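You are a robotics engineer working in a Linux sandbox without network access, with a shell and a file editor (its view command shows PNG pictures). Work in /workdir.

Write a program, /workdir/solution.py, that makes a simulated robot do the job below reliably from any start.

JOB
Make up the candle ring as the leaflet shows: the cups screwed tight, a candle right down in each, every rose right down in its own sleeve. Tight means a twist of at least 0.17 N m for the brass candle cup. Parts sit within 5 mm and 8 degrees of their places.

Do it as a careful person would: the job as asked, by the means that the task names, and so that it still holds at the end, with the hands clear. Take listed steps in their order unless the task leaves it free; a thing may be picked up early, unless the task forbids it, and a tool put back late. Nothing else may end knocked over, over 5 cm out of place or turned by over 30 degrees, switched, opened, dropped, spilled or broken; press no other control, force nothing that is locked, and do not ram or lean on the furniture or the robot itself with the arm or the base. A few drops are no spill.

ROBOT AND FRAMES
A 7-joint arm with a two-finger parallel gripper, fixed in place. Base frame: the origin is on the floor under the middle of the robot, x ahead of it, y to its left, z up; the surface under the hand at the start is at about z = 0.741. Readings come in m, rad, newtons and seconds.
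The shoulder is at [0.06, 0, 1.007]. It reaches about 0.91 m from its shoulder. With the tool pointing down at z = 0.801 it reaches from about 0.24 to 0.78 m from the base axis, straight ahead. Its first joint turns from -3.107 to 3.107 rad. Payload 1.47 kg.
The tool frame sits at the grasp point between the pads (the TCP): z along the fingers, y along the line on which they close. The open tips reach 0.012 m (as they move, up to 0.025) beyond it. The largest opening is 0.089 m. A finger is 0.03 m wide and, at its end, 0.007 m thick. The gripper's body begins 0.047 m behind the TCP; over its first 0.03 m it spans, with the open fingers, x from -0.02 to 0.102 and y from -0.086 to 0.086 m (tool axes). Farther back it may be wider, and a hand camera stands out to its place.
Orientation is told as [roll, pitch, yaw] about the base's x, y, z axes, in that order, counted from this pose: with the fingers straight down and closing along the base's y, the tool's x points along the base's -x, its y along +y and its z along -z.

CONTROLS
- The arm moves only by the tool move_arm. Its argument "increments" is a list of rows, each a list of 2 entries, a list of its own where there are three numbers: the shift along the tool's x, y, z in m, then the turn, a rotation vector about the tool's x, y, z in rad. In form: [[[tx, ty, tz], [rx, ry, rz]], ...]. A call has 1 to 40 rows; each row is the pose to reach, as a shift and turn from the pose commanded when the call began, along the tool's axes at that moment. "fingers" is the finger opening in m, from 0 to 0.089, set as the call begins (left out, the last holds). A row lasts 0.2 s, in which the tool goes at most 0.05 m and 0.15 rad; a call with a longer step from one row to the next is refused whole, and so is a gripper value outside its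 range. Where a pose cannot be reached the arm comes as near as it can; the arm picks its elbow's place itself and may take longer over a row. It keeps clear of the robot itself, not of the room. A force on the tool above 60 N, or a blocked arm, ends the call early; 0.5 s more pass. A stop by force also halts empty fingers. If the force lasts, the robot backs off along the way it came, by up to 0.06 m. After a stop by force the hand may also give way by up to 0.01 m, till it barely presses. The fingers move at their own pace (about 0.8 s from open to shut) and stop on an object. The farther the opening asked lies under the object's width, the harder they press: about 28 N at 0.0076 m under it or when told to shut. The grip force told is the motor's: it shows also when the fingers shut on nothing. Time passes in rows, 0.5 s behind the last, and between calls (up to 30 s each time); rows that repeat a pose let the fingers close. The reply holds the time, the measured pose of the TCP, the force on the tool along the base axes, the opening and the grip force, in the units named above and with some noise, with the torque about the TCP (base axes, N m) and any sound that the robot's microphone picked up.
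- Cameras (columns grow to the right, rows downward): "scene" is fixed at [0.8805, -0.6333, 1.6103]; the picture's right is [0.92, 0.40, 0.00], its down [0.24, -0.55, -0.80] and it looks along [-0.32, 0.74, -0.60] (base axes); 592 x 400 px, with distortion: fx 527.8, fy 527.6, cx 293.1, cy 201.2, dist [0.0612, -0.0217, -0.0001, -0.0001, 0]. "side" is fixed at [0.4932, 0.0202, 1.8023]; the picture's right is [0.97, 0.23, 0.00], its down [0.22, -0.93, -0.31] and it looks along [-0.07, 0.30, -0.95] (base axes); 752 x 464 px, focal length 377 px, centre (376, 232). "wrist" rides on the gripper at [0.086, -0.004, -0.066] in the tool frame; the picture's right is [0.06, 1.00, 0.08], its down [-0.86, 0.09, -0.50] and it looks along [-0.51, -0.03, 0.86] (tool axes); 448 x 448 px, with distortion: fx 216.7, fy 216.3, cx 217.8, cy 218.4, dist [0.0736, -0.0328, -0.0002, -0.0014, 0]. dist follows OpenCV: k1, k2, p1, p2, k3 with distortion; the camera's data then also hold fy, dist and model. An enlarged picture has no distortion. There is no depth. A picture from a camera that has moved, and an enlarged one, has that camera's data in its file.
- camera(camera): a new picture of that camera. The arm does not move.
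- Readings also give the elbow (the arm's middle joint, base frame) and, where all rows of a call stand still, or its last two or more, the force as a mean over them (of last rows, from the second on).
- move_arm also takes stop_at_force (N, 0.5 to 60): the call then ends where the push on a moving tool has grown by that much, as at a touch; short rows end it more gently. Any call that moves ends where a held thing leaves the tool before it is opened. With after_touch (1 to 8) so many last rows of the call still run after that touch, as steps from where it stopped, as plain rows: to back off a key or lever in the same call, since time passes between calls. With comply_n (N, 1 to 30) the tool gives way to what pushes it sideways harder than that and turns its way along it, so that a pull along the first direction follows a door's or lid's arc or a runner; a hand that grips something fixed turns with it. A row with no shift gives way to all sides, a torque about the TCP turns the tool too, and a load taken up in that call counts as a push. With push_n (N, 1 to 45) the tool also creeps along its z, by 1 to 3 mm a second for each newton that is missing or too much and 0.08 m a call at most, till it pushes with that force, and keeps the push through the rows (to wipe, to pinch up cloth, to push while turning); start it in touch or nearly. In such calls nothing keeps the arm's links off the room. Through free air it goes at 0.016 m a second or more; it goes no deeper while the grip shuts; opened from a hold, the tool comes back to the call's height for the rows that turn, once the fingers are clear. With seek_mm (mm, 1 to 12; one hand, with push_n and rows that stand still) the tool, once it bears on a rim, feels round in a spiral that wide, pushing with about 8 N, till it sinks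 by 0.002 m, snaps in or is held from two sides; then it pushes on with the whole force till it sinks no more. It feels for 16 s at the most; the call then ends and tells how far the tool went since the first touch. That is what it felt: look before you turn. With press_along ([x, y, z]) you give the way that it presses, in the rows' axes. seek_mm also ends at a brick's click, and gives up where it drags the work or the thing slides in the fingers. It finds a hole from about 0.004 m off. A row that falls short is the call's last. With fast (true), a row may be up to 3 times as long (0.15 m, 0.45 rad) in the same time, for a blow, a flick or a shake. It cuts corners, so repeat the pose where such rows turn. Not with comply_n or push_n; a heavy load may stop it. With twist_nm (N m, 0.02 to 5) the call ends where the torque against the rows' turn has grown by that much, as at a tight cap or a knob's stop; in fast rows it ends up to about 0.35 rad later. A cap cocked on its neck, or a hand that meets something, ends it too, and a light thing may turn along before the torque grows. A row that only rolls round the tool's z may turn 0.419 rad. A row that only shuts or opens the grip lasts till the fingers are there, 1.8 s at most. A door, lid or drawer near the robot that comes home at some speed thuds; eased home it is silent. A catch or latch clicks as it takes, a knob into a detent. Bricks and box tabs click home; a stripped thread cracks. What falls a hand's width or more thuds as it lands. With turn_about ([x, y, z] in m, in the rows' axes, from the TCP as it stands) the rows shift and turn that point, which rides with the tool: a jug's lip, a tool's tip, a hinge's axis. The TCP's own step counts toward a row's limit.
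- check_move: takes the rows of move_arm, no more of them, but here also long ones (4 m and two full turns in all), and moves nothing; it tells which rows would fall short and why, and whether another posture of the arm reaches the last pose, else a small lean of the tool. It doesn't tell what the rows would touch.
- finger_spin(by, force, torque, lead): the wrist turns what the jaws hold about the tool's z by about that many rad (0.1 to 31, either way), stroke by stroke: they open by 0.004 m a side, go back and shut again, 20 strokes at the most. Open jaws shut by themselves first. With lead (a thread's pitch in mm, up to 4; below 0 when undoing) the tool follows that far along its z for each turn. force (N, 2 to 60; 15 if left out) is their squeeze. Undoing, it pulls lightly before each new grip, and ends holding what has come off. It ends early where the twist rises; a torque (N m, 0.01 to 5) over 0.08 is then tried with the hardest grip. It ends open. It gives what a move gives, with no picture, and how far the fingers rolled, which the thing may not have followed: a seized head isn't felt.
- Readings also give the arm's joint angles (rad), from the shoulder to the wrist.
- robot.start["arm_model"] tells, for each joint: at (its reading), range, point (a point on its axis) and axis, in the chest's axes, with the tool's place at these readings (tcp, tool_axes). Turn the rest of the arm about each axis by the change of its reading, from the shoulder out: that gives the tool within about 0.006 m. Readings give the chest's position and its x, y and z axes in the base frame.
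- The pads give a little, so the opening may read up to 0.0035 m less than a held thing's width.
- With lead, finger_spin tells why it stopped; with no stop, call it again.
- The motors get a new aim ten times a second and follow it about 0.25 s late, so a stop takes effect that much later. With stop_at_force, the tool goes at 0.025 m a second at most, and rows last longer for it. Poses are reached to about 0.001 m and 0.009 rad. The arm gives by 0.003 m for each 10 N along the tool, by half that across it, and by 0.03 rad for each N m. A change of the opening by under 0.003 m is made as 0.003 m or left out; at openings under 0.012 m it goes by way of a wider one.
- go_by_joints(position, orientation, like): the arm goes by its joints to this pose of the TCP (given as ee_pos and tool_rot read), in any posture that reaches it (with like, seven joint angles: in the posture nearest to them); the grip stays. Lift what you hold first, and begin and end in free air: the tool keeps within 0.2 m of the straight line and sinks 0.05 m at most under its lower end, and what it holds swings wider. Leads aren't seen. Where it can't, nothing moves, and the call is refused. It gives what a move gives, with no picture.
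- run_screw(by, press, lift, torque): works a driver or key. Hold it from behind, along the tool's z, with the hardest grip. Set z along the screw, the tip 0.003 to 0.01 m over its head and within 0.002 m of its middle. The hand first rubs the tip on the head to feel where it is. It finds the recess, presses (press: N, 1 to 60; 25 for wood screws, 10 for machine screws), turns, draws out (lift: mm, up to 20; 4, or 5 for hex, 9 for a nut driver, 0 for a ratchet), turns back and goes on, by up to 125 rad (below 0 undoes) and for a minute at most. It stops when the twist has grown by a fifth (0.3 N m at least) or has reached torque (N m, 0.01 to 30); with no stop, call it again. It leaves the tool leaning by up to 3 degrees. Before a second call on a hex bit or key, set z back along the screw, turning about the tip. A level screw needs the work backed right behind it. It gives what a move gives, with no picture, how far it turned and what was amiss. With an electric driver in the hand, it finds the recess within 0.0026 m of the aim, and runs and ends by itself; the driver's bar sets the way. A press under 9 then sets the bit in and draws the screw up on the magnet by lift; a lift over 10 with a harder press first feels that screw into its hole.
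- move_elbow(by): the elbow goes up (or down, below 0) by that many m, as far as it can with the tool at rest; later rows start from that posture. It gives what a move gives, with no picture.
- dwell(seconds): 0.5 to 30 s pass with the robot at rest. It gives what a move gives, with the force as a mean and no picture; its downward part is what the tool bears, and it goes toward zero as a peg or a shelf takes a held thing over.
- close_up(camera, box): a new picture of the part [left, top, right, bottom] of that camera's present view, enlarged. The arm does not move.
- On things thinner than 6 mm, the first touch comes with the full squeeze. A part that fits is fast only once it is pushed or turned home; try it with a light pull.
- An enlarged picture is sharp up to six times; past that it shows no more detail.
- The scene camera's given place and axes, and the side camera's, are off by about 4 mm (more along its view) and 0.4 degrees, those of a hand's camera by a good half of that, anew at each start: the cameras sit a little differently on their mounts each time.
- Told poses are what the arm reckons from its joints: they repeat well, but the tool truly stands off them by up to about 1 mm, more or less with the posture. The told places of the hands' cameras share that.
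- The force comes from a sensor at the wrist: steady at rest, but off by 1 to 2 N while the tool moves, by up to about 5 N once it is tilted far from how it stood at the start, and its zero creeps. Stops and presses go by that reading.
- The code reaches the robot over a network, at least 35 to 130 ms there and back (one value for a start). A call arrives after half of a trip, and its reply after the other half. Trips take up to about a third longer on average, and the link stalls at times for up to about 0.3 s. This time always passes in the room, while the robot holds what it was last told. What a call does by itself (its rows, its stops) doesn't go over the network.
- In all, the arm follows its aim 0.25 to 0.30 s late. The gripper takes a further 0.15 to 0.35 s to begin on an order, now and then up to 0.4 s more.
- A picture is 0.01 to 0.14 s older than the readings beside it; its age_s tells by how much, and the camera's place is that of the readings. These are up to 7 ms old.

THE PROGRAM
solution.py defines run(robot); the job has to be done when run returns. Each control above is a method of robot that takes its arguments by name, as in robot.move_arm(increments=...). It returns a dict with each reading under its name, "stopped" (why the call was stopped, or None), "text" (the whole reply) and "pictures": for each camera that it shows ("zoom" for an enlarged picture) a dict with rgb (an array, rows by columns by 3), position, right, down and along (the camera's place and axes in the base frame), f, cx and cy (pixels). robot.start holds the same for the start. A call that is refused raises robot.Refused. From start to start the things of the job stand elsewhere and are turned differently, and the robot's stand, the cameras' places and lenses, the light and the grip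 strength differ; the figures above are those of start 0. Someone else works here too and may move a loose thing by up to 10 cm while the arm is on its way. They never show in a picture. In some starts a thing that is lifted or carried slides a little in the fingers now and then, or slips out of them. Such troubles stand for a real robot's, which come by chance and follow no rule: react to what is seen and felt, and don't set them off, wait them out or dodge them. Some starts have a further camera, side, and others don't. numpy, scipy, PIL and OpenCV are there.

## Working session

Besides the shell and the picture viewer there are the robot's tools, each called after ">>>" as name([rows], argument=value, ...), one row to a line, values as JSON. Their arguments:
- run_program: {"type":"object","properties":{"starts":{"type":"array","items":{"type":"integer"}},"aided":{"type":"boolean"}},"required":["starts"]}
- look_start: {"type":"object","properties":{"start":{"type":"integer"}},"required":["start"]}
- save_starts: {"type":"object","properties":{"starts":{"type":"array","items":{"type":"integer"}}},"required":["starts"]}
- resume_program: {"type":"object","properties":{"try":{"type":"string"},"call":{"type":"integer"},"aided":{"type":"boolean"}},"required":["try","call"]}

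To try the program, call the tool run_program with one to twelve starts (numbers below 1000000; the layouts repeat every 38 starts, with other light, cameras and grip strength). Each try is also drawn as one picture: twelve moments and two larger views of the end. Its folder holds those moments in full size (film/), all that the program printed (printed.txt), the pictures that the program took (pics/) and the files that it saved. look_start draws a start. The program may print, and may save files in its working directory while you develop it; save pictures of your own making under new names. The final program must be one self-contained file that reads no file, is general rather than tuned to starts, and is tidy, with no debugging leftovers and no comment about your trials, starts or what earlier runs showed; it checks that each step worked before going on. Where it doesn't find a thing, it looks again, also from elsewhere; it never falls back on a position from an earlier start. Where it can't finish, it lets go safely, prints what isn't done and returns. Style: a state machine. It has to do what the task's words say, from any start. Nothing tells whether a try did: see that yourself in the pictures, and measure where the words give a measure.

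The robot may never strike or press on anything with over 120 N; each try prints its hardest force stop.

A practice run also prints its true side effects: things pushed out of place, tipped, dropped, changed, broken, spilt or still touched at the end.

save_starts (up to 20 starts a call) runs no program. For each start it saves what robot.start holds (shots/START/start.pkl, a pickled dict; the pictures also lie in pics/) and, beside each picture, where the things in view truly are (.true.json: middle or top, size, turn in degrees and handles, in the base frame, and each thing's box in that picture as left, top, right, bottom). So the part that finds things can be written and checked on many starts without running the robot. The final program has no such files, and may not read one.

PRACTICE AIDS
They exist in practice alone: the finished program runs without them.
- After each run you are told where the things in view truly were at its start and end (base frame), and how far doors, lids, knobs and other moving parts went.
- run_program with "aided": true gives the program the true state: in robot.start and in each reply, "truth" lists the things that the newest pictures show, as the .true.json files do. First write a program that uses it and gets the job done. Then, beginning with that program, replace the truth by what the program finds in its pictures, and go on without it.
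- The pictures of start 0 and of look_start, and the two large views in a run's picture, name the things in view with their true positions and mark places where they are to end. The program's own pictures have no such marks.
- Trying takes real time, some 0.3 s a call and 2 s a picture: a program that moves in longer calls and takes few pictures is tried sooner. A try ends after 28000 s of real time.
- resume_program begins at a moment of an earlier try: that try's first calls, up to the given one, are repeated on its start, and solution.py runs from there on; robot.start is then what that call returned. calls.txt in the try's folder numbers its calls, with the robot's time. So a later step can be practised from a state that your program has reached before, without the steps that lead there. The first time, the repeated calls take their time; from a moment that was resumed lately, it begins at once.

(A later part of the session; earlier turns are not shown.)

```bash
cd /workdir && cat src/90_job.py
```

```text
# ---------------------------------------------------------------- the job

class Step:
    """One part of a name that belongs at one seat of the ring."""

    def __init__(self, name, angle):
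        self.name, self.angle = name, angle
        self.part, self.tight = None, False

    @property
    def done(self):
        return self.part is not None and (self.tight or self.name != "cup")

    def __str__(self):
        return f"the {self.name} at {self.angle / DEG:.0f} degrees from the bow"


class Job:
    """The state machine. Each state does one thing, checks it and returns the next state."""

    TIGHT = 0.17  # N m, as the task asks
    TIGHTEN_TO = 0.29
    PATIENCE = 8  # setbacks in a row; three times as many in all

    def __init__(self, robot):
        self.room = Room(robot.start["ee_pos"][2] - 0.12)
        self.arm = Arm(robot, self.room)
        self.scout, self.planner = Scout(self.arm), Planner(self.arm)
        self.steps, self.step = [], None
        self.stances, self.stance, self.parking = [], None, None
        self.setbacks = self.all_setbacks = self.offers = 0
        self.idle_twist = 0.0

    @property
    def ring(self):
        return self.room.ring

    @property
    def held(self):
        return self.arm.load.held(self.arm.place, self.arm.tool)

    @property
    def mouth(self):
        """Where the held part's foot meets its seat."""
        return self.ring.seat(self.step.angle, self.held.MOUTH)

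    @property
    def sunk(self):
        """How far the held part is into its seat."""
        return self.mouth[2] - self.held.foot[2]

    @property
    def spent(self):
        return self.setbacks >= self.PATIENCE or self.all_setbacks >= 3 * self.PATIENCE

    def run(self):
        state = self.find_ring
        while state is not None:
            state = self.enter(state)

    def enter(self, state):
        try:
            return state()
        except Trouble as trouble:
            print(f"{state.__name__}: {trouble}")
            self.setbacks += 1
            self.all_setbacks += 1
            return self.recover if self.setbacks < self.PATIENCE + 4 else self.finish

    # -- states: looking and planning

    def find_ring(self):
        self.scout.search_ring()
        self.scout.measure_ring()
        return self.survey

    def survey(self):
        self.scout.survey()
        return self.find_parts if self.steps else self.read_leaflet

    def read_leaflet(self):
        order, roses = self.scout.read_leaflet()
        for name in order:
            angles = Ring.SLEEVES[np.array(roses) == name] if name in roses else Ring.STUDS
            self.steps += [Step(name, angle) for angle in angles]
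        print("   steps", order, roses)
        return self.find_parts

    def find_parts(self):
        """Finds the loose parts. One that has dropped into a right seat stays there."""
        self.scout.find_parts([step.name for step in self.steps if step.part is None])
        for step, part in itertools.product(self.steps, self.room.parts):
            if step.part is None and part.name == step.name and norm(part.foot - self.seated(part, step).foot) < 0.005:
                step.part, part.seated = part, True
        return self.choose

    def choose(self):
        """Takes up the leaflet's next step, and picks the part and the grip for it."""
        self.step = next((step for step in self.steps if not step.done), None)
        self.stance = self.parking = None
        if self.step is None:
            return self.review
        if self.spent:
            return self.finish
        if self.step.part is not None:
            return self.reach_cup
        loose = [part for part in self.room.parts if part.name == self.step.name and not part.seated]
        if not loose:
            raise Trouble(f"no loose {self.step.name} was found")
        loose = [part for part in loose if self.ring.distance(part.centre) < 0.025 < part.bottom - self.ring.table] or loose
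        plans = [self.planner.for_both(self.planner.holds(part), part, self.seated(part)) for part in loose]
        if any(plans):
            self.stances = min(filter(None, plans), key=lambda stances: stances[0].cost)
            return self.pick
        for self.stances, self.parking in filter(None, map(self.planner.detour, loose)):
            self.setbacks += 1
            return self.pick
        self.room.parts = [part for part in self.room.parts if part not in loose]
        raise Trouble(f"no {self.step.name} can be gripped as it lies")

    def review(self):
        """Looks the finished ring over; a part that is not in its seat is done again."""
        ring = self.ring
        self.arm.withdraw()
        self.arm.fingers(WIDE_OPEN)
        views = self.scout.close_views(ring.centre + 0.04 * UP, 1.5 * ring.radius, 0.36)
        for step in self.steps:
            part = step.part
            if step.name != "cup" and not any(part.shows_in(view) for view in views):
                print("   review doubts", step)
                seen = self.scout.inspect([copy.copy(part)])
                if seen is None or norm(seen.centre - part.centre) > 0.008:
                    self.room.parts.remove(part)
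                    step.part = None
        if not all(step.done for step in self.steps):
            raise Trouble("not every part is seen in its seat")
        return self.finish

    # -- states: moving a part

    def pick(self):
        arm = self.arm
        hold = self.hover(self.stances).hold
        part, arm.last_held = hold.part, hold.part.centre
        try:
            if not part.shows_in(arm.picture(part.centre, 0.06)):
                raise Trouble(f"the {part.name} is no longer where it was")
            self.descend()
            self.grip(hold)
        finally:
            self.room.parts.remove(part)
        hold.note(part, arm.place, arm.tool)
        hold.centre[1] = 0.0
        arm.load, part.gripped, self.offers = hold, True, 0
        self.room.spots.append(part.centre)
        if arm.feel(arm.place + HOVER * UP, force=12):
            raise Trouble(f"the {part.name} does not come up freely")
        return self.carry if self.parking is None else self.lay_down

    def carry(self):
        self.offers += 1
        self.hover(self.planner.stances([self.arm.load], self.seated(self.held)))
        return self.line_up

    def line_up(self):
        """Sights the seat from two places, and brings the part's foot just over it."""
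        arm, seat, radius = self.arm, self.ring.seat(self.step.angle), 0.09 * self.ring.wide
        self.look_at_hold()
        self.set_foot(self.mouth + 0.045 * UP)
        place, tool = arm.place, arm.tool
        shifts = np.array([(0.045, 0.01), (-0.045, 0.01), (0.03, 0.04), (-0.03, 0.04), (0.0, 0.02)])
        arm.go_to_best(place + shifts @ [tool[:, 1], UP], [tool] * len(shifts), -50 * np.abs(shifts[:, 0]), 0.005)
        views = [arm.picture(seat, radius)]
        arm.line(place, step=0.015)
        if not self.scout.follow_ring(views + [arm.picture(seat, radius)], self.step.angle):
            raise Trouble("the ring is no longer where it was")
        self.set_foot(self.mouth + 0.015 * UP)
        return self.insert

    def insert(self):
        """Lowers the foot into the seat. If it lands beside it, the height of the touch tells
        how far it was misjudged along the line of sight."""
        sight = self.look_at_hold()
        if not self.dip(self.mouth):
            misjudged = np.clip(-self.sunk * sight[2] / (sight[2] ** 2 + 0.06), -0.006, 0.006)
            if not self.dip(self.mouth + misjudged * sight):
                before = self.held.foot
                self.arm.press(4, seek_mm=5)
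                print("   seek", ((self.held.foot - before) * 1000).round(1), "sight", sight.round(2), "sunk", round(self.sunk * 1000, 1))
        return self.press_home

    def press_home(self):
        name, entry = self.step.name, self.held.ENTRY * self.ring.tall
        for force in (10, 20):
            if entry / 2 < self.sunk < entry - 0.003:
                self.arm.press(force, comply_n=2)
                print("   pressed", force, round(self.sunk * 1000, 1))
        if abs(self.sunk - entry) > min(0.005, entry / 2):
            raise Trouble(f"the {name} went {self.sunk * 1000:.0f} mm down, not {entry * 1000:.0f} mm")
        return self.let_go

    def let_go(self):
        """Leaves the part in its seat and sees that it stays there."""
        part = self.seated(self.held)
        self.room.move_ring((self.held.foot - part.foot) * [0.5, 0.5, 0.0])
        part = self.seated(part)
        part.seated, part.gripped = True, False
        self.release()
        self.room.parts.append(part)
        if not part.shows_in(self.look_at_ring()):
            self.room.parts.remove(part)
            raise Trouble(f"the {part.name} did not stay in its seat")
        self.step.part, self.setbacks = part, 0
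        return self.choose

    def put_aside(self):
        """Finds a place on the table for a part that cannot be seated as it is held."""
        for self.parking in self.planner.parkings(self.held):
            if self.planner.stances([self.arm.load], self.parking):
                return self.lay_down
        raise Trouble(f"there is no place to put the {self.held.name} down")

    def lay_down(self):
        arm = self.arm
        stance = self.hover(self.planner.stances([arm.load], self.parking))
        arm.feel(stance.place + 0.012 * UP, stance.tool, force=3)
        if not arm.feel(stance.place - 0.012 * UP, force=3, step=0.0015):
            raise Trouble(f"the {self.held.name} did not meet the table")
        self.release()
        arm.withdraw()
        return self.survey

    # -- states: screwing a cup

    def reach_cup(self):
        """Sets the open fingers squarely about a cup that sits on its pin."""
        cup = self.step.part
        holds = [hold for hold in self.planner.holds(cup) if hold.slant == 0]
        stance = self.hover(self.planner.stances(holds, cup))
        before = cup.centre
        if not cup.shows_in(self.look_at_ring()):
            self.room.parts.remove(cup)
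            self.step.part = None
            raise Trouble("the cup is no longer on its pin")
        thread = (cup.MOUTH - cup.ENTRY - cup.REST) * cup.tall
        self.stance = stance._replace(place=stance.place + cup.centre - before + thread * UP)
        self.descend()
        self.idle_twist = self.arm.twist(4)
        return self.screw

    def screw(self):
        """Turns the cup down its thread, stroke by stroke, until the twist rises."""
        arm, turned = self.arm, 0.0
        while turned < 45:
            self.wind_back()
            arc = arm.free_roll(1, self.stance.opening, [self.step.part])
            if arm.roll(arc, push_n=3, twist_nm=0.1):
                print("   turned", round(turned, 1), "+ of", round(arc, 1))
                return self.tighten
            turned += max(arc, 0.5)
        raise Trouble("the cup does not get tight")

    def tighten(self):
        """Turns on in small steps until two readings in a row show the twist wanted."""
        arm, twists = self.arm, [0.0]
        while len(twists) < 70 and min(twists[-2:]) < self.TIGHTEN_TO:
            if arm.free_roll(1, arm.opening, [self.step.part]) == 0:
                self.wind_back()
            arm.roll(0.03 * (twists[-1] < self.TIGHTEN_TO))
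            twists.append(arm.torque[2] - self.idle_twist)
        print("   twists", *np.int32(np.round(np.array(twists[1:]) * 100)), "idle", self.idle_twist)
        if np.minimum(twists[1:], twists[:-1]).max() < 1.25 * self.TIGHT:
            raise Trouble("the cup does not get tight")
        self.step.tight, self.setbacks = True, 0
        self.room.move_ring((arm.place - self.step.part.centre) * [1, 1, 0])
        self.release()
        self.look_at_ring()
        return self.choose

    # -- states: setbacks and the end

    def recover(self):
        """Gets the hand clear, then tries another way or takes a fresh look."""
        arm = self.arm
        if self.stance is not None:
            self.planner.shunned.append(self.stance)
            if arm.load is None:
                arm.fingers(self.stance.opening)
            self.stance = None
        arm.withdraw()
        if arm.load is not None:
            return self.put_aside if self.spent or self.offers >= 2 or self.parking is not None else self.carry
        if self.spent:
            return self.finish
        return self.survey if self.steps else self.find_ring

    def finish(self):
        left = [str(step) for step in self.steps if not step.done] if self.steps else ["the whole job"]
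        print("Not done: " + "; ".join(left) if left else "The candle ring is made up.")
        return None

    # -- helpers

    def seated(self, part, step=None):
        """The part as it would stand right down in a step's seat."""
        return part.posed(self.ring.seat((step or self.step).angle, part.REST + part.CENTRE), UP)

    def hover(self, stances):
        """Goes to just above the first of these stances that the arm can get to."""
        arm, unlike = self.arm, []
        for stance in stances:
            if len(unlike) < 6 and all(norm(turn_vector(stance.tool @ other.tool.T)) > 0.2 for other in unlike):
                unlike.append(stance)
        for height, self.stance in itertools.product((HOVER, 2 * HOVER), unlike):
            if arm.load is None:
                arm.fingers(self.stance.opening)
            if arm.travel(self.stance.place + height * UP, self.stance.tool):
                if height > HOVER and arm.feel(self.stance.place + HOVER * UP):
                    break
                return self.stance
        raise Trouble("the hand finds no way there")

    def descend(self):
        arm, stance = self.arm, self.stance
        if arm.feel(stance.place, stance.tool) and norm(arm.place - stance.place) > 0.003:
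            raise Trouble(f"the hand met something on its way down to the {stance.hold.part.name}")
        arm.settle(stance.place)

    def grip(self, hold):
        self.arm.fingers(0.0)
        if abs(self.arm.opening - hold.width) > 0.001 + 0.2 * hold.width:
            raise Trouble(f"the fingers did not shut on the {hold.part.name}")

    def release(self):
        arm = self.arm
        arm.load = None
        arm.fingers(max(self.stance.opening, arm.opening + 0.008))
        arm.line(arm.place + HOVER * UP, step=0.01)

    def wind_back(self):
        """Takes a new grip on the cup with the wrist turned back as far as it is free to."""
        arm, stance = self.arm, self.stance
        arm.fingers(stance.opening)
        arm.line(at_height(arm.place, stance.place[2]), attitude(bearing(arm.tool[:, 0])))
        arm.roll(-arm.free_roll(-1, stance.opening, [self.step.part]), 0.4)
        self.grip(stance.hold)

    def look_at_hold(self):
        """Sees how the part sits in the fingers, and tells the line of sight to its foot.

        If it seems to have slid, that is checked against another background.
        """
        arm = self.arm
        for _ in range(4):
            view = arm.picture(self.held.at(0.025), 0.05)
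            part = self.held
            share = part.measure_in_hand(view, arm.tool)
            change = norm(part.foot - self.held.foot)
            if change > 0.002 or share < 0.8:
                print("   hold", round(share, 2), ((part.foot - self.held.foot) @ arm.tool * 1000).round(1), (part.axis @ arm.tool).round(2), arm.opening)
            if share > part.PLAIN:
                arm.load.note(part, arm.place, arm.tool)
                if change < 0.002:
                    return unit(part.foot - view.eye)
            arm.line(arm.place + 0.012 * UP)
        raise Trouble(f"the {part.name} is not seen as it should sit in the fingers")

    def look_at_ring(self):
        view = self.arm.picture(self.ring.seat(self.step.angle, 0.085), 0.09 * self.ring.wide)
        self.scout.follow_ring([view], self.step.angle)
        return view

    def set_foot(self, point):
        """Holds the part upright with its foot at this point."""
        arm = self.arm
        tool = swing(self.held.axis, UP) @ arm.tool
        if arm.feel(point - arm.load.held(np.zeros(3), tool).foot, tool, force=6):
            raise Trouble(f"the {self.held.name} met something on its way to the seat")

    def dip(self, aim):
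        """Lowers the foot onto a point, pushes lightly, and tells whether it went in."""
        arm, entry = self.arm, self.held.ENTRY * self.ring.tall
        if self.sunk > -0.008:
            arm.line(arm.place + 0.005 * UP)
        self.set_foot(aim + 0.006 * UP)
        arm.settle(arm.place + aim - self.held.foot)
        for _ in range(3):
            if not arm.feel(arm.place - (entry + 0.007 - self.sunk) * UP, force=3, step=0.0015):
                raise Trouble(f"the {self.held.name} passed beside its seat")
            first = self.sunk
            arm.press(4)
            if self.sunk < first + 0.001 or self.sunk > entry - 0.001:
                break
        print("   dip sunk %.1f -> %.1f of %.1f" % (first * 1000, self.sunk * 1000, entry * 1000), "off", ((self.held.foot - self.mouth)[:2] * 1000).round(1))
        return self.sunk > entry / 2


def run(robot):
    Job(robot).run()
```

```bash
cd /workdir && cat src/50_parts.py src/70_scout.py
```

```text
# ---------------------------------------------------------------- the parts

class Part(Body):
    """A part of the kit. Its axis runs from the foot, which goes into the ring, to the top.

    The tables of each kind are in catalogue size. CENTRE is the station by which the part
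    is sighted. MOUTH is the foot's height as it meets its seat, ENTRY how far it then slides
    in and REST its height in the end. GRIPS are rows of station, width and cost, of which
    only the first leaves the foot free. BITES say how far the finger tips go past the station
    and SLANTS how far the fingers may lean from the axis, in degrees, the best first.
    TILTS are the angles from upright at which the part can be left on the table.
    """

    PLAIN, SPAN = 0.5, 0.075
    TILTS = (0, 90)

    def __init__(self, name, ring, palette, centre, axis=UP):
        self.name, self.ring, self.palette = name, ring, palette
        self.tall, self.wide = ring.tall, ring.wide
        super().__init__(centre, axis, self.CYLINDERS, self.RIMS, self.CONES)
        size = np.array([ring.tall, ring.tall, ring.wide])
        self.cylinders, self.rims, self.cones = self.cylinders * size, self.rims * size[1:], self.cones * size[1:]
        self.put(centre, axis)
        self.seated = self.gripped = False

    @property
    def centre(self):
        return self.at(self.CENTRE * self.tall)

    @property
    def bottom(self):
        """The height of the part's lowest point."""
        return np.min(self.at(self.cylinders[:, :2])[..., 2] - self.cylinders[:, 2:] * norm(self.axis[:2]))

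    def colour(self, rgb):
        return self.palette.yellow(rgb)

    def laid(self, spot, axis):
        """The part as it would lie on the table over this spot."""
        return self.posed(spot + UP * (self.ring.table - self.posed(spot, axis).bottom), axis)

    def put(self, centre, axis):
        self.foot, self.axis = centre - unit(axis) * self.CENTRE * self.tall, unit(axis)

    def posed(self, centre, axis):
        other = copy.copy(self)
        other.put(centre, axis)
        return other

    def refine(self, views, doubts, span, axes=np.eye(3), guess=None):
        """Fits the pose to the edges and tells the share of them that was found.

        The doubts are those of a shift along and a turn about the given axes; the fit may
        start from a guess at the part's axis.
        """
        def model(numbers):
            return self.posed(self.centre + axes @ numbers[:3], turn(axes @ numbers[3:]) @ self.axis)

        start = 0.0 if guess is None else np.append(np.zeros(3), turn_vector(swing(self.axis, guess)) @ axes)
        numbers, share = fit_edges(views, model, doubts, span, start)
        self.put(model(numbers).centre, model(numbers).axis)
        return share

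    def search(self, score, spread, flips=(1, 1, -1)):
        """Tries poses ever closer about the best ones so far, and tells the score reached."""
        length = self.cylinders[-1, 1]
        offset = self.CENTRE * self.tall - length / 2
        dice, middles, axes = np.random.default_rng(0), self.at([length / 2]), self.axis[None]
        for shrink in 0.62 ** np.arange(7):
            parents = dice.integers(len(axes), size=800)
            middles = middles[parents] + axes[parents] * dice.normal(0, shrink * length / 6, (800, 1))
            middles += dice.normal(0, 0.003 * shrink ** 0.7, (800, 3))
            axes = axes[parents] + dice.normal(0, spread * shrink ** 1.5 + 0.01, (800, 3))
            axes = unit(axes) * dice.choice(flips, (800, 1))
            scores = score(middles + offset * axes, axes)
            middles, axes = (values[np.argsort(-scores)[:12]] for values in (middles, axes))
        self.put(middles[0] + offset * axes[0], axes[0])
        return scores.max()

    def measure(self, views):
        """Finds the part, whichever way it lies, in views from several sides; tells how well."""
        best, most = self, 0.0
        for part, share in self.fits(views):
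            if share > most:
                best, most = part, share
            if most > 0.85:
                break
        self.put(best.centre, best.axis)
        return most

    def patch(self, view, span):
        """The point beside the centre, at most the span off, where a view shows the part's colour, or None."""
        step, radius = 0.0007, 0.0186 * self.wide
        grid = lattice(self.centre, span + 1.6 * radius, step, *across(unit(self.centre - view.eye)))
        colour = self.colour(view.sample(grid)) * view.shows(grid)
        fill = band_mean(colour, 0, radius / step) - band_mean(colour, 1.3 * radius / step, 1.6 * radius / step)
        fill *= norm(grid - self.centre) < span
        if fill.max() < 0.35:
            return None
        colour *= norm(grid - grid[np.unravel_index(fill.argmax(), fill.shape)]) < 1.35 * radius
        return np.tensordot(colour, grid) / colour.sum()

    def centre_on_colour(self, views):
        """Moves the part to where the views show its colour, and tells which of them do."""
        rays = {view: unit(patch - view.eye) for view in views if (patch := self.patch(view, 0.015)) is not None}
        while len(rays) > 1:
            centre, misses = crossing([view.eye for view in rays], list(rays.values()))
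            if misses.max() < 0.005:
                self.put(centre, self.axis)
                return list(rays)
            del rays[list(rays)[misses.argmax()]]
        return []

    def spot(self, view):
        """The point near the centre at which a view shows the part, or None."""
        seen = copy.copy(self)
        return seen.centre if seen.refine([view], [0.004, 0.004, 0.001] + [0.01] * 3, 0.01) > self.PLAIN else None

    def shows_in(self, view):
        """Whether a view shows the part where it is thought to be."""
        spot = self.spot(view)
        return spot is not None and norm(np.cross(spot - self.centre, unit(spot - view.eye))) < 0.005

    def measure_in_hand(self, view, tool):
        """Finds how the part sits between the fingers, which leave it little play across them."""
        return self.refine([view], [0.0015, 0.001, 0.002, 0.04, 0.04, 0.04], 0.01, tool)


class Stud(Part):
    """The ring's threaded pin on its collar."""

    CYLINDERS = [(0.0, 0.005, 0.0085), (0.006, 0.015, 0.0029)]
    RIMS = [(0.005, 0.0085), (0.006, 0.0073)]
    CONES = [(0.006, 0.0029, 0.014, 0.0029)]
    CENTRE, REST = 0.006, 0.0484


class Cup(Part):
    CYLINDERS = [(0.0, 0.0135, 0.0128), (0.0135, 0.0165, 0.0214), (0.0165, 0.037, 0.0132)]
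    RIMS = [(0.0, 0.003), (0.0, 0.013), (0.0165, 0.0216), (0.037, 0.0136), (0.037, 0.0102)]
    CONES = []
    CENTRE, MOUTH, ENTRY, REST = 0.02, 0.0643, 0.0065, 0.0555
    GRIPS = [(0.029, 0.0263, 0.0), (0.036, 0.0263, 0.5), (0.002, 0.0256, 1.0), (0.015, 0.0428, 1.5)]
    BITES = (0.008, 0.005, 0.002)
    SLANTS, SLANT_COST = (0, 10, -10, 20, -20, 30, 40), 0.15
    PLAIN = 0.65
    TILTS = (0, 58, 108)

    def shape_scores(self, view, centres, axes):
        """How well the cup's silhouette covers the brass in a view, for each of these poses."""
        plane = np.array(across(unit(self.centre - view.eye)))
        grid, flat = lattice(self.centre, 0.032, 0.002, *plane), [1, 1j] @ plane
        brass = ((self.colour(view.sample(grid)) - 0.4) * view.shows(grid)).ravel()
        shadows = (axes @ flat)[:, None]
        points = ((grid @ flat).ravel() - (centres @ flat)[:, None]) * np.exp(-1j * np.angle(shadows))
        inside = False
        for start, end, radius in self.cylinders:
            middle = (start + end) / 2 - self.CENTRE * self.tall
            beyond = (np.abs(points.real - middle * abs(shadows)) - (end - start) / 2 * abs(shadows)).clip(0)
            inside = inside | (beyond ** 2 < (radius ** 2 - points.imag ** 2) * (1.001 - abs(shadows) ** 2))
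        return inside @ brass

    def fits(self, views):
        """Yields fitted poses with their shares: upright, then tumbled either way round."""
        cup = self.posed(self.centre, UP)
        yield cup, cup.refine(views, [0.01] * 3 + [0.02] * 3, 0.012)
        for spread in (3.0, 0.2) if self.centre_on_colour(views) else ():
            cup = self.posed(self.centre, -cup.axis)
            cup.search(lambda *poses: sum(self.shape_scores(view, *poses) for view in views), spread, [1])
            yield cup, [cup.refine(views, [0.004] * 3 + [0.2] * 3, span) for span in (0.003, 0.001)][-1]


class Candle(Part):
    CYLINDERS = [(0.0, 0.05, 0.0095), (0.05, 0.103, 0.0086), (0.103, 0.117, 0.003)]
    RIMS = [(0.0, 0.0098)]
    CONES = [(0.0, 0.0098, 0.024, 0.0098), (0.024, 0.0098, 0.06, 0.0093),
             (0.06, 0.0093, 0.103, 0.0086), (0.103, 0.0086, 0.117, 0.0029)]
    CENTRE, MOUTH, ENTRY, REST = 0.07, 0.0925, 0.022, 0.0705
    GRIPS = [(0.08, 0.0185, 0.0), (0.055, 0.019, 0.5)]
    BITES = (0.016, 0.006, 0.003)
    SLANTS, SLANT_COST = (0, 10, -10, 20, -20, 30, 40, 50), 0.03
    SPAN = 0.09
    PROFILE = ([(station, 0.0098 - 0.011 * station, 0.0, 1.0) for station in np.linspace(0.005, 0.1, 10)]
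               + [(0.0, 0.004, -9.0, 1.0), (0.108, 0.0066, 0.4, 1.0), (0.113, 0.0045, 0.4, 1.0),
                  (-0.018, 0.0098, 0.0, -1.5), (0.13, 0.0086, 0.0, -1.5)])  # station, radius, slope, weight

    def image(self, view):
        return super().image(view) * np.float32(self.palette.neutral(view.rgb))[..., None]

    def hides(self, points, eye):
        """A candle that stands by itself has its foot in a hole."""
        buried = (points - self.foot) @ self.axis < self.ENTRY * self.tall
        return super().hides(points, eye) | (buried & (self.axis[2] > 0.95 and not self.gripped))

    def edge_scores(self, images, centres, axes):
        """How well smooth wax with an edge on either side shows, for each of these poses."""
        stations, radii, slopes, weights = np.array(self.PROFILE).T[..., None]
        arms = axes[:, None] * (stations - self.CENTRE) * self.tall
        total, count, spine = 0.0, np.ones(arms.shape[:2]), centres[:, None] + arms
        for view, image in images.items():
            side, edges = unit(np.cross(axes, centres - view.eye))[:, None], []
            for way in (side, -side):
                rim, out = spine + way * radii * self.wide, 0.0022 * unit(way + slopes * axes[:, None])
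                inner, outer = view.sample(rim - out, image), view.sample(rim + out, image)
                mottle = norm(inner - view.sample(rim - out - arms / 8, image))
                contrast = norm((inner - outer)[..., :3]) ** 2
                edges.append(contrast / (contrast + mottle ** 2 + 0.0016) * inner[..., 3] * ramp(mottle, 0.4, 0.1))
            shown = view.shows(spine)
            total, count = total + np.sqrt(edges[0] * edges[1]) * shown, count + shown
        return (total / count) @ weights[:, 0] / weights.clip(0).sum()

    def seek_in(self, views, spread):
        """Moves the candle to the nearby pose that the views show best, and tells its score."""
        images = {}
        for view in views:
            if view.shows(lattice(self.centre, 0.01, 0.01)).all():
                rgb = cv2.GaussianBlur(np.float32(view.rgb), (0, 0), 0.0008 * view.focal / view.depth(self.centre))
                images[view] = np.dstack([np.log(rgb + 10), np.float32(self.palette.wax(rgb))])
        return self.search(lambda *poses: self.edge_scores(images, *poses), spread)

    def fits(self, views):
        """Yields fitted poses with their shares: as expected, then sought afresh."""
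        candle = copy.copy(self)
        if self.axis[2] == 1:
            yield candle, candle.refine(views, [0.005, 0.005, 0.001] + [0.02] * 3, 0.008)
        candle = copy.copy(self)
        if candle.seek_in(views, 0.15) > 0.35:
            yield candle, candle.refine(views, [0.003] * 3 + [0.05] * 3, 0.002)


class Rose(Part):
    """Its head is too ragged for an outline and is sighted by colour."""

    CYLINDERS = [(0.0, 0.035, 0.00256), (0.037, 0.065, 0.0186)]
    RIMS = []
    CONES = [(0.002, 0.00256, 0.027, 0.00256)]
    CENTRE, MOUTH, ENTRY, REST = 0.052, 0.072, 0.0235, 0.0485
    GRIPS = [(0.0505, 0.0372, 0.0), (0.015, 0.005, 2.0)]
    BITES = (0.012, 0.009, 0.005)
    SLANTS, SLANT_COST = (30, 35, 40, 45, 50, 55, 20, 10), 0.05
    TILTS = (88, 70, 50)

    def colour(self, rgb):
        return getattr(self.palette, self.name.split()[0])(rgb)

    def image(self, view):
        return np.dstack([super().image(view), np.float32(0.4 * self.palette.green(view.rgb))])

    def outline(self, eye):
        points, tangents = super().outline(eye)
        radius, toward = self.cylinders[0, 2], unit(eye - self.foot)
        side = unit(np.cross(self.axis, toward))
        spokes = heading(np.linspace(0.5, np.pi - 0.5, 7))[:, :2] @ [side, np.cross(side, toward)]
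        return np.vstack([points, self.at(radius) + radius * spokes]), np.vstack([tangents, np.cross(toward, spokes)])

    def stem_scores(self, views, axes):
        """How well a green stem shows in the views, for each of these axes through the head."""
        points = self.centre - axes[:, None] * np.linspace(0.024, 0.05, 9)[:, None] * self.tall
        scores = []
        for view in views:
            toward = unit(self.centre - view.eye)
            green = cv2.GaussianBlur(np.float32(self.palette.green(view.rgb)), (0, 0),
                                     0.001 * view.focal / view.depth(self.centre))
            aside = 0.0055 * self.wide * unit(np.cross(axes, toward))[:, None]
            ridge = view.sample(points, green) - sum(view.sample(points + k * aside, green) for k in (-1, 1)) / 2
            plain = view.shows(points) & (norm(np.cross(points - self.centre, toward)) > 0.022 * self.wide)
            scores.append(((ridge - 0.15) * plain).mean(1))
        return np.mean(scores, 0)

    def measure(self, views):
        views = self.centre_on_colour(views)
        if not views:
            return 0.0
        lifts = self.centre - self.ring.seat(Ring.SLEEVES, self.REST + self.CENTRE)
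        if np.any((norm(lifts[:, :2]) < 0.008) & (lifts[:, 2] > -0.005)):
            self.put(self.centre, UP)
            return 1.0
        axes = all_ways(6000)
        feet = self.centre[2] - axes[:, 2] * self.CENTRE * self.tall - self.ring.table
        unsupported = ramp(-feet, 0.003, 0.008) + ramp(feet, 0.003, 0.008) * ramp(axes[:, 2], 0.5, 0.8)
        scores = self.stem_scores(views, axes) - 0.06 * unsupported
        if scores.max() < 0.04:
            return 0.0
        self.put(self.centre, axes[scores.argmax()])
        return self.refine(views, [0.0015] * 3 + [0.1] * 3, 0.003)

    def spot(self, view):
        core = lattice(self.centre, 0.009 * self.wide, 0.001, *across(unit(self.centre - view.eye)))
        head = self.centre if self.colour(view.sample(core)).mean() > 0.85 else self.patch(view, 0.01)
        stem_gone = abs(self.axis[2]) < 0.9 and self.stem_scores([view], self.axis[None])[0] < -0.02
        return None if stem_gone else head

    def measure_in_hand(self, view, tool):
< truncated lines 296-369 >
...  return found

    def candles_in(self, block):
        """The candles that hide the block's holes."""
        ring = self.ring
        holes = block.centre + np.outer([-0.0705, 0.0, 0.0705], block.axes[:, 0]) * ring.wide
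        woods = [self.palette.wood(self.colours(lattice(hole + 0.036 * ring.tall * UP, 0.004, 0.002))) for hole in holes]
        return [Candle("candle", ring, self.palette, hole + UP * (0.01 + Candle.CENTRE) * ring.tall)
                for hole, wood in zip(holes, woods) if wood.mean() < 0.4]

    def bars(self, view):
        """How much each pixel of a view looks like the middle of a candle."""
        rgb = np.float32(view.rgb)
        logs, best = np.log(rgb + 10), 0.0
        pixels = np.dstack(np.meshgrid(*map(np.arange, rgb.shape[1::-1])))
        radii = 0.0098 * self.ring.wide * view.focal / view.depth(view.on_level(pixels, self.ring.table + 0.04))
        for angle in round_about(24)[:12]:
            offsets = lattice(0.0, 8, 1) @ turn(UP * angle)
            kernel = offsets[..., 0] * np.exp(-offsets ** 2 @ [0.6, 0.03, 0.0])
            slopes = np.tanh(norm(cv2.filter2D(logs, -1, kernel / np.abs(kernel).sum())) / 0.07) * view.unmasked
            aside = radii[..., None] * heading(angle)[:2]
            best = np.maximum(best, np.minimum(view.read(pixels + aside, slopes), view.read(pixels - aside, slopes)) - 0.5 * slopes)
        return best * cv2.erode(self.palette.wax(rgb), disc(2))

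    def stray_candles(self):
        """What may be candles, however they stand or lie, each with a score."""
        images, heights = [self.bars(view) for view in self.views], np.arange(0.01, 0.16, 0.01)
        votes = np.array([vote(self.views, [self.grid + UP * height], images) for height in heights])
        tops, scores = np.sort(votes, 0)[-3:].mean(0), {}
        for row, column in peaks(tops - band_mean(tops, 5, 12), 8, 0.05, 40):
            seed = self.grid[row, column] + UP * heights[votes[:, row, column].argmax()]
            candle = Candle("candle", self.ring, self.palette, seed)
            scores[candle] = candle.seek_in(self.views, 3.0) - ramp(self.ring.table - candle.bottom, 0.008, 0.04)
        return scores

    def colours(self, points):
        """The colours that the views show at a table of points."""
        return np.vstack([view.sample(points)[view.shows(points)] for view in self.views])

    def blobs(self, colour):
        """The middles of things of this colour that are about as large as a cup or a rose."""
        images, radius = self.images(colour), 0.016 * self.ring.wide / (2 * self.STEP)
        levels = [self.grid[::2, ::2] + UP * height for height in np.arange(0.012, 0.125, 0.007)]
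        votes = ndimage.gaussian_filter1d([vote(self.views, [level], images) for level in levels], 1.0, axis=0)
        cores = np.array([band_mean(layer ** 2, 0, radius) for layer in votes])
        scores = cores - np.array([band_mean(layer ** 2, 1.6 * radius, 2.2 * radius) for layer in votes])
        return [levels[cores[:, row, column].argmax()][row, column]
                for row, column in peaks(scores.max(0), 1.7 * radius, 0.17, 8)]


# ---------------------------------------------------------------- looking about

class Scout:
    """Carries the hand camera about and keeps the room up to date."""

    def __init__(self, arm):
        self.arm, self.room = arm, arm.room
        self.shoulder = arm.chain.shoulder
        self.level = arm.place[2] - 0.28
        self.palette = self.overview = self.cloud = None
        self.dice = np.random.default_rng(0)

    @property
    def ring(self):
        return self.room.ring

    def outward(self, point):
        return bearing(point - self.shoulder)

    def go_to_look(self, eye, yaw, lean):
        """Brings the camera to about this place, and tells whether the arm could get there."""
        options = list(itertools.product((0.0, -0.05, 0.05, -0.1), (0.0, 0.25, -0.25)))
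        eyes = [eye + shift * heading(self.outward(eye)) for shift, _ in options]
        tools = [attitude(yaw, lean + more) for _, more in options]
        return self.arm.aim(eyes, tools, np.abs(options) @ [30, 4]) is not None

    def look_from(self, eye, yaw, lean, target=None, radius=None):
        return self.arm.picture(target, radius) if self.go_to_look(eye, yaw, lean) else None

    def rough_ring(self, centre):
        """The ring, as two pictures from either side of this place show it."""
        sightings = []
        for yaw in self.outward(centre) + np.array([-1.3, 1.3, 0.0]):
            view = self.look_from(centre + 0.1 * heading(yaw) + 0.38 * UP, yaw, 15 * DEG)
            for middle, radius in find_wreaths(view, self.level)[:1] if view else ():
                self.palette = Palette(table_colour(view, middle))
                view = self.arm.picture(middle, 1.7 * radius)
                ring = find_ring(view, self.palette, middle, radius)
                sightings += [(view, ring)] if ring else []
            if len(sightings) == 2:
                (view, ring), (_, other) = sightings
                centre, misses = crossing(*zip(*((v.eye, unit(r.centre - v.eye)) for v, r in sightings)))
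                if misses.max() < 0.008 and abs(wrap(ring.bow - other.bow)) < 0.1:
                    return Ring(centre, ring.radius * view.depth(centre) / view.depth(ring.centre), ring.bow)
                sightings.pop(0)
        return None

    def search_ring(self):
        for reach, yaw in itertools.product((0.48, 0.56), (0.4, -0.1, 0.85, -0.6, 1.3, -1.1)):
            view = self.look_from(at_height(self.shoulder + reach * heading(yaw), self.level + 0.46), yaw, 30 * DEG)
            for centre, _ in find_wreaths(view, self.level) if view else ():
                self.room.ring = self.rough_ring(centre)
                if self.ring is not None:
                    return
        raise Trouble("the ring is nowhere to be seen")

    def measure_ring(self):
        """Looks at the ring from all round, which also shows how the camera truly sits."""
        ring, views = self.ring, []
        self.room.floor = ring.centre[2] + 0.09
        for side, lean, slant in np.array([(140, 0, 20), (90, -20, 35), (70, 40, -10), (0, 0, 20), (0, 50, -25),
                                           (-70, 40, -10), (-90, -20, 35), (-140, 0, 20)]) * DEG:
            yaw = self.outward(ring.centre) + side
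            eye = ring.centre + 0.29 * (np.sin(slant) * heading(yaw) + np.cos(slant) * UP)
            views.append(self.look_from(eye, yaw, lean, ring.centre, 1.35 * ring.radius))
        views = list(filter(None, views))
        self.arm.fix = calibrate(views, self.palette, ring)
        measure_height(views, ring)

    def sweep(self):
        """Pictures of the whole table, from well above it."""
        ring, views = self.ring, []
        self.arm.fingers(WIDE_OPEN)
        reach = max(norm((ring.centre - self.shoulder)[:2]), 0.46)
        for out, span, lean in ((-0.07, -1.05, 5), (0.01, 0.95, 40), (0.09, -0.8, 55)):
            for yaw in self.outward(ring.centre) + np.linspace(-1, 1, 7) * span * (0.46 / reach) ** 0.7:
                eye = at_height(self.shoulder + (reach + out) * heading(yaw), ring.table + 0.43)
                views.append(self.look_from(eye, yaw, lean * DEG))
        views = list(filter(None, views))
        if len(views) < 10:
            raise Trouble("too little of the table could be looked at")
        return views

    def close_views(self, point, radius, away=0.27):
        """Two or three enlarged pictures of a place, aslant from different sides."""
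        options = np.array(list(itertools.product(round_about(24), np.array([52, 40]) * DEG, np.array([-20, 0]) * DEG)))
        yaws, slants, leans = options.T
        rays = heading(yaws) * np.sin(slants)[:, None] + np.outer(np.cos(slants), UP)
        tools = np.array([attitude(yaw, lean) for yaw, lean in zip(yaws, leans)])
        below = at_height(point, max(point[2] - 0.04, self.ring.table + 0.01))
        sight = self.room.distance(below + np.linspace(0.04, 0.22, 10)[:, None, None] * rays)
        costs = ramp(sight, 0.03, 0.0).sum(0) - 3 * slants + self.dice.uniform(0, 0.3, len(yaws))
        views = []
        while len(views) < 3 and np.isfinite(costs).any():
            left = np.flatnonzero(np.isfinite(costs))
            chosen = self.arm.aim(point + away * rays[left], tools[left], costs[left])
            if chosen is None:
                break
            views.append(self.arm.picture(point, radius))
            apart = np.abs(wrap(yaws - yaws[left[chosen]]))
            costs = np.where(apart < 50 * DEG, np.inf, costs + (apart > 140 * DEG))
        return views

    def inspect(self, guesses):
        """The first of these guesses at one thing that a close look bears out, or None."""
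        views = self.close_views(guesses[0].centre, guesses[0].SPAN * self.ring.tall)
        for view in views:
            self.cloud = self.cloud[~seen_through(view, self.palette, self.cloud)]
        return next((part for part in guesses if len(views) > 1 and part.measure(views) > part.PLAIN), None)

    def hints(self, missing):
        """Yields lists of guesses at the things that the overview shows, while parts are missing."""
        room, ring, palette, overview = self.room, self.ring, self.palette, self.overview
        broad, narrow = overview.blocks()
        room.blocks = [block for block in (broad, narrow) if block]
        if broad:
            red, blue = palette.tints(overview.colours(lattice(broad.centre + broad.half[2] * UP, 0.03, 0.005)))
            palette.wood_yellow = np.median(-blue - 1.3 * red)
        hints = [[candle] for candle in (overview.candles_in(narrow) if narrow else ())]
        for colour in COLOURS:
            for point in overview.blobs(getattr(palette, colour)):
                hints.append([Cup("cup", ring, palette, point)] * (colour == "yellow")
                             + [Rose(f"{colour} rose", ring, palette, point)])
        room.set_clutter(np.vstack([self.cloud] + [part.at(part.cylinders[-1, 1]) for part, *_ in hints]))
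        yield from hints
        scores = overview.stray_candles() if "candle" in missing else {}
        for candle in scores:
            scores[candle] -= 0.5 * norm((candle.centre - self.arm.last_held)[:2])
        for _ in range(min(len(scores), 6 + len(missing))):
            best = max(scores, key=lambda candle: scores[candle] - any(
                part.distance(candle.centre) < 0.01 for part in room.parts))
            del scores[best]
            yield [best]

    def survey(self):
        """Maps the table, and follows the ring if that has been moved."""
        room, ring = self.room, self.ring
        self.overview = Overview(self.sweep(), ring, self.palette)
        motion = self.overview.ring_motion([part for part in room.parts if part.seated])
        print("   ring motion", motion)
        if motion is not None and norm(motion[0]) + ring.radius * abs(motion[1]) > 0.006:
            room.move_ring(*motion)
        room.floor, self.cloud = ring.table, point_cloud(self.overview.views, ring.table)
        room.set_clutter(self.cloud)

    def read_leaflet(self):
        """The parts' names in the order of the leaflet's steps, and the rose for each sleeve."""
        leaflet = Leaflet(self.overview.views, self.cloud, self.ring)
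        views = []
        for places in (leaflet.ICONS[:2], leaflet.ICONS[2:3], leaflet.ICONS[3:], [(0.0, 0.0)]):
            targets = leaflet.at(places)
            ray = turn(UP * self.dice.uniform(-0.3, 0.3)) @ unit(leaflet.normal + 0.7 * UP)
            eye = targets.mean(0) + 0.32 * ray
            if not self.go_to_look(eye, bearing(-ray), 55 * DEG):
                raise Trouble("the leaflet cannot be looked at")
            views += [self.arm.picture(target, 0.05) for target in targets]
        return leaflet.order(views[:-1]), leaflet.sleeves(views[-1])

    def find_parts(self, wanted):
        """Finds the loose parts of the wanted names; all else on the table counts as clutter."""
        room, missing = self.room, list(wanted)
        known = [part for part in room.parts if not part.seated]
        room.parts = [part for part in room.parts if part.seated]
        for guesses in self.hints(missing):
            names, centre = [part.name for part in guesses], guesses[0].centre
            if not set(names) & set(missing) or any(norm(part.centre - centre) < 0.02 for part in room.parts):
                continue
            same = [part for part in known if part.name in names and norm(part.centre - centre) < 0.015]
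            part = same[0] if same else self.inspect(guesses)
            if part and part.name in missing and all(other.distance(part.centre) > 0 for other in room.parts):
                missing.remove(part.name)
                room.parts.append(part)
        room.field = None
        room.set_clutter(crowded(self.cloud[room.distance(self.cloud) > 0.018]))
        room.tabletop += [thing.centre for thing in room.parts + room.blocks] + list(self.ring.seat(Ring.SLEEVES))
        room.spots = list(self.overview.bare_spots(np.array(room.tabletop)))

    def follow_ring(self, views, seat):
        """Corrects the ring's pose by what close views show of its seats; tells whether that was enough."""
        ring, sightings = self.ring, []
        for view, angle in itertools.product(views, np.append(Ring.SLEEVES, Ring.STUDS)):
            point = ring.seat(angle)
            marks = [part for part in self.room.parts if part.seated and norm((part.centre - point)[:2]) < 0.01]
            if angle in Ring.STUDS:
                marks = [part for part in marks if isinstance(part, Cup)]
                marks.append(Stud("stud", ring, self.palette, ring.seat(angle, Stud.REST + Stud.CENTRE)))
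            if not view.shows(lattice(point, 0.005, 0.005)).all() or marks and isinstance(marks[0], Rose):
                continue
            spot = marks[0].spot(view) if marks else spot_sleeve(view, self.palette, point, ring.wide, 0.01)
            if spot is not None:
                sightings.append((angle, marks[0].centre if marks else point, spot, unit(spot - view.eye)))
        if len(sightings) < 2:
            return False
        angles, old, new, rays = map(np.array, zip(*sightings))
        doubts = 0.0002 + 0.006 * norm(ring.seat(angles) - ring.seat(seat))

        def residuals(numbers):
            moved = ring.centre + numbers[:3] + (old - ring.centre) @ turn(UP * numbers[3]).T
            misses = np.cross(moved - new, rays) / doubts[:, None]
            return np.append(np.arcsinh(misses), numbers / [0.004, 0.004, 0.0007 * len(views) ** 2, 0.03])

        numbers = least_squares(residuals, np.zeros(4), x_scale=0.01).x
        print("   ring", np.int32(angles / DEG + .5), (numbers[:3] * 1000).round(1), round(numbers[3] / DEG, 2), "res", np.abs(residuals(numbers)[:-4]).max().round(1))
        self.room.move_ring(numbers[:3], numbers[3])
        return True
```

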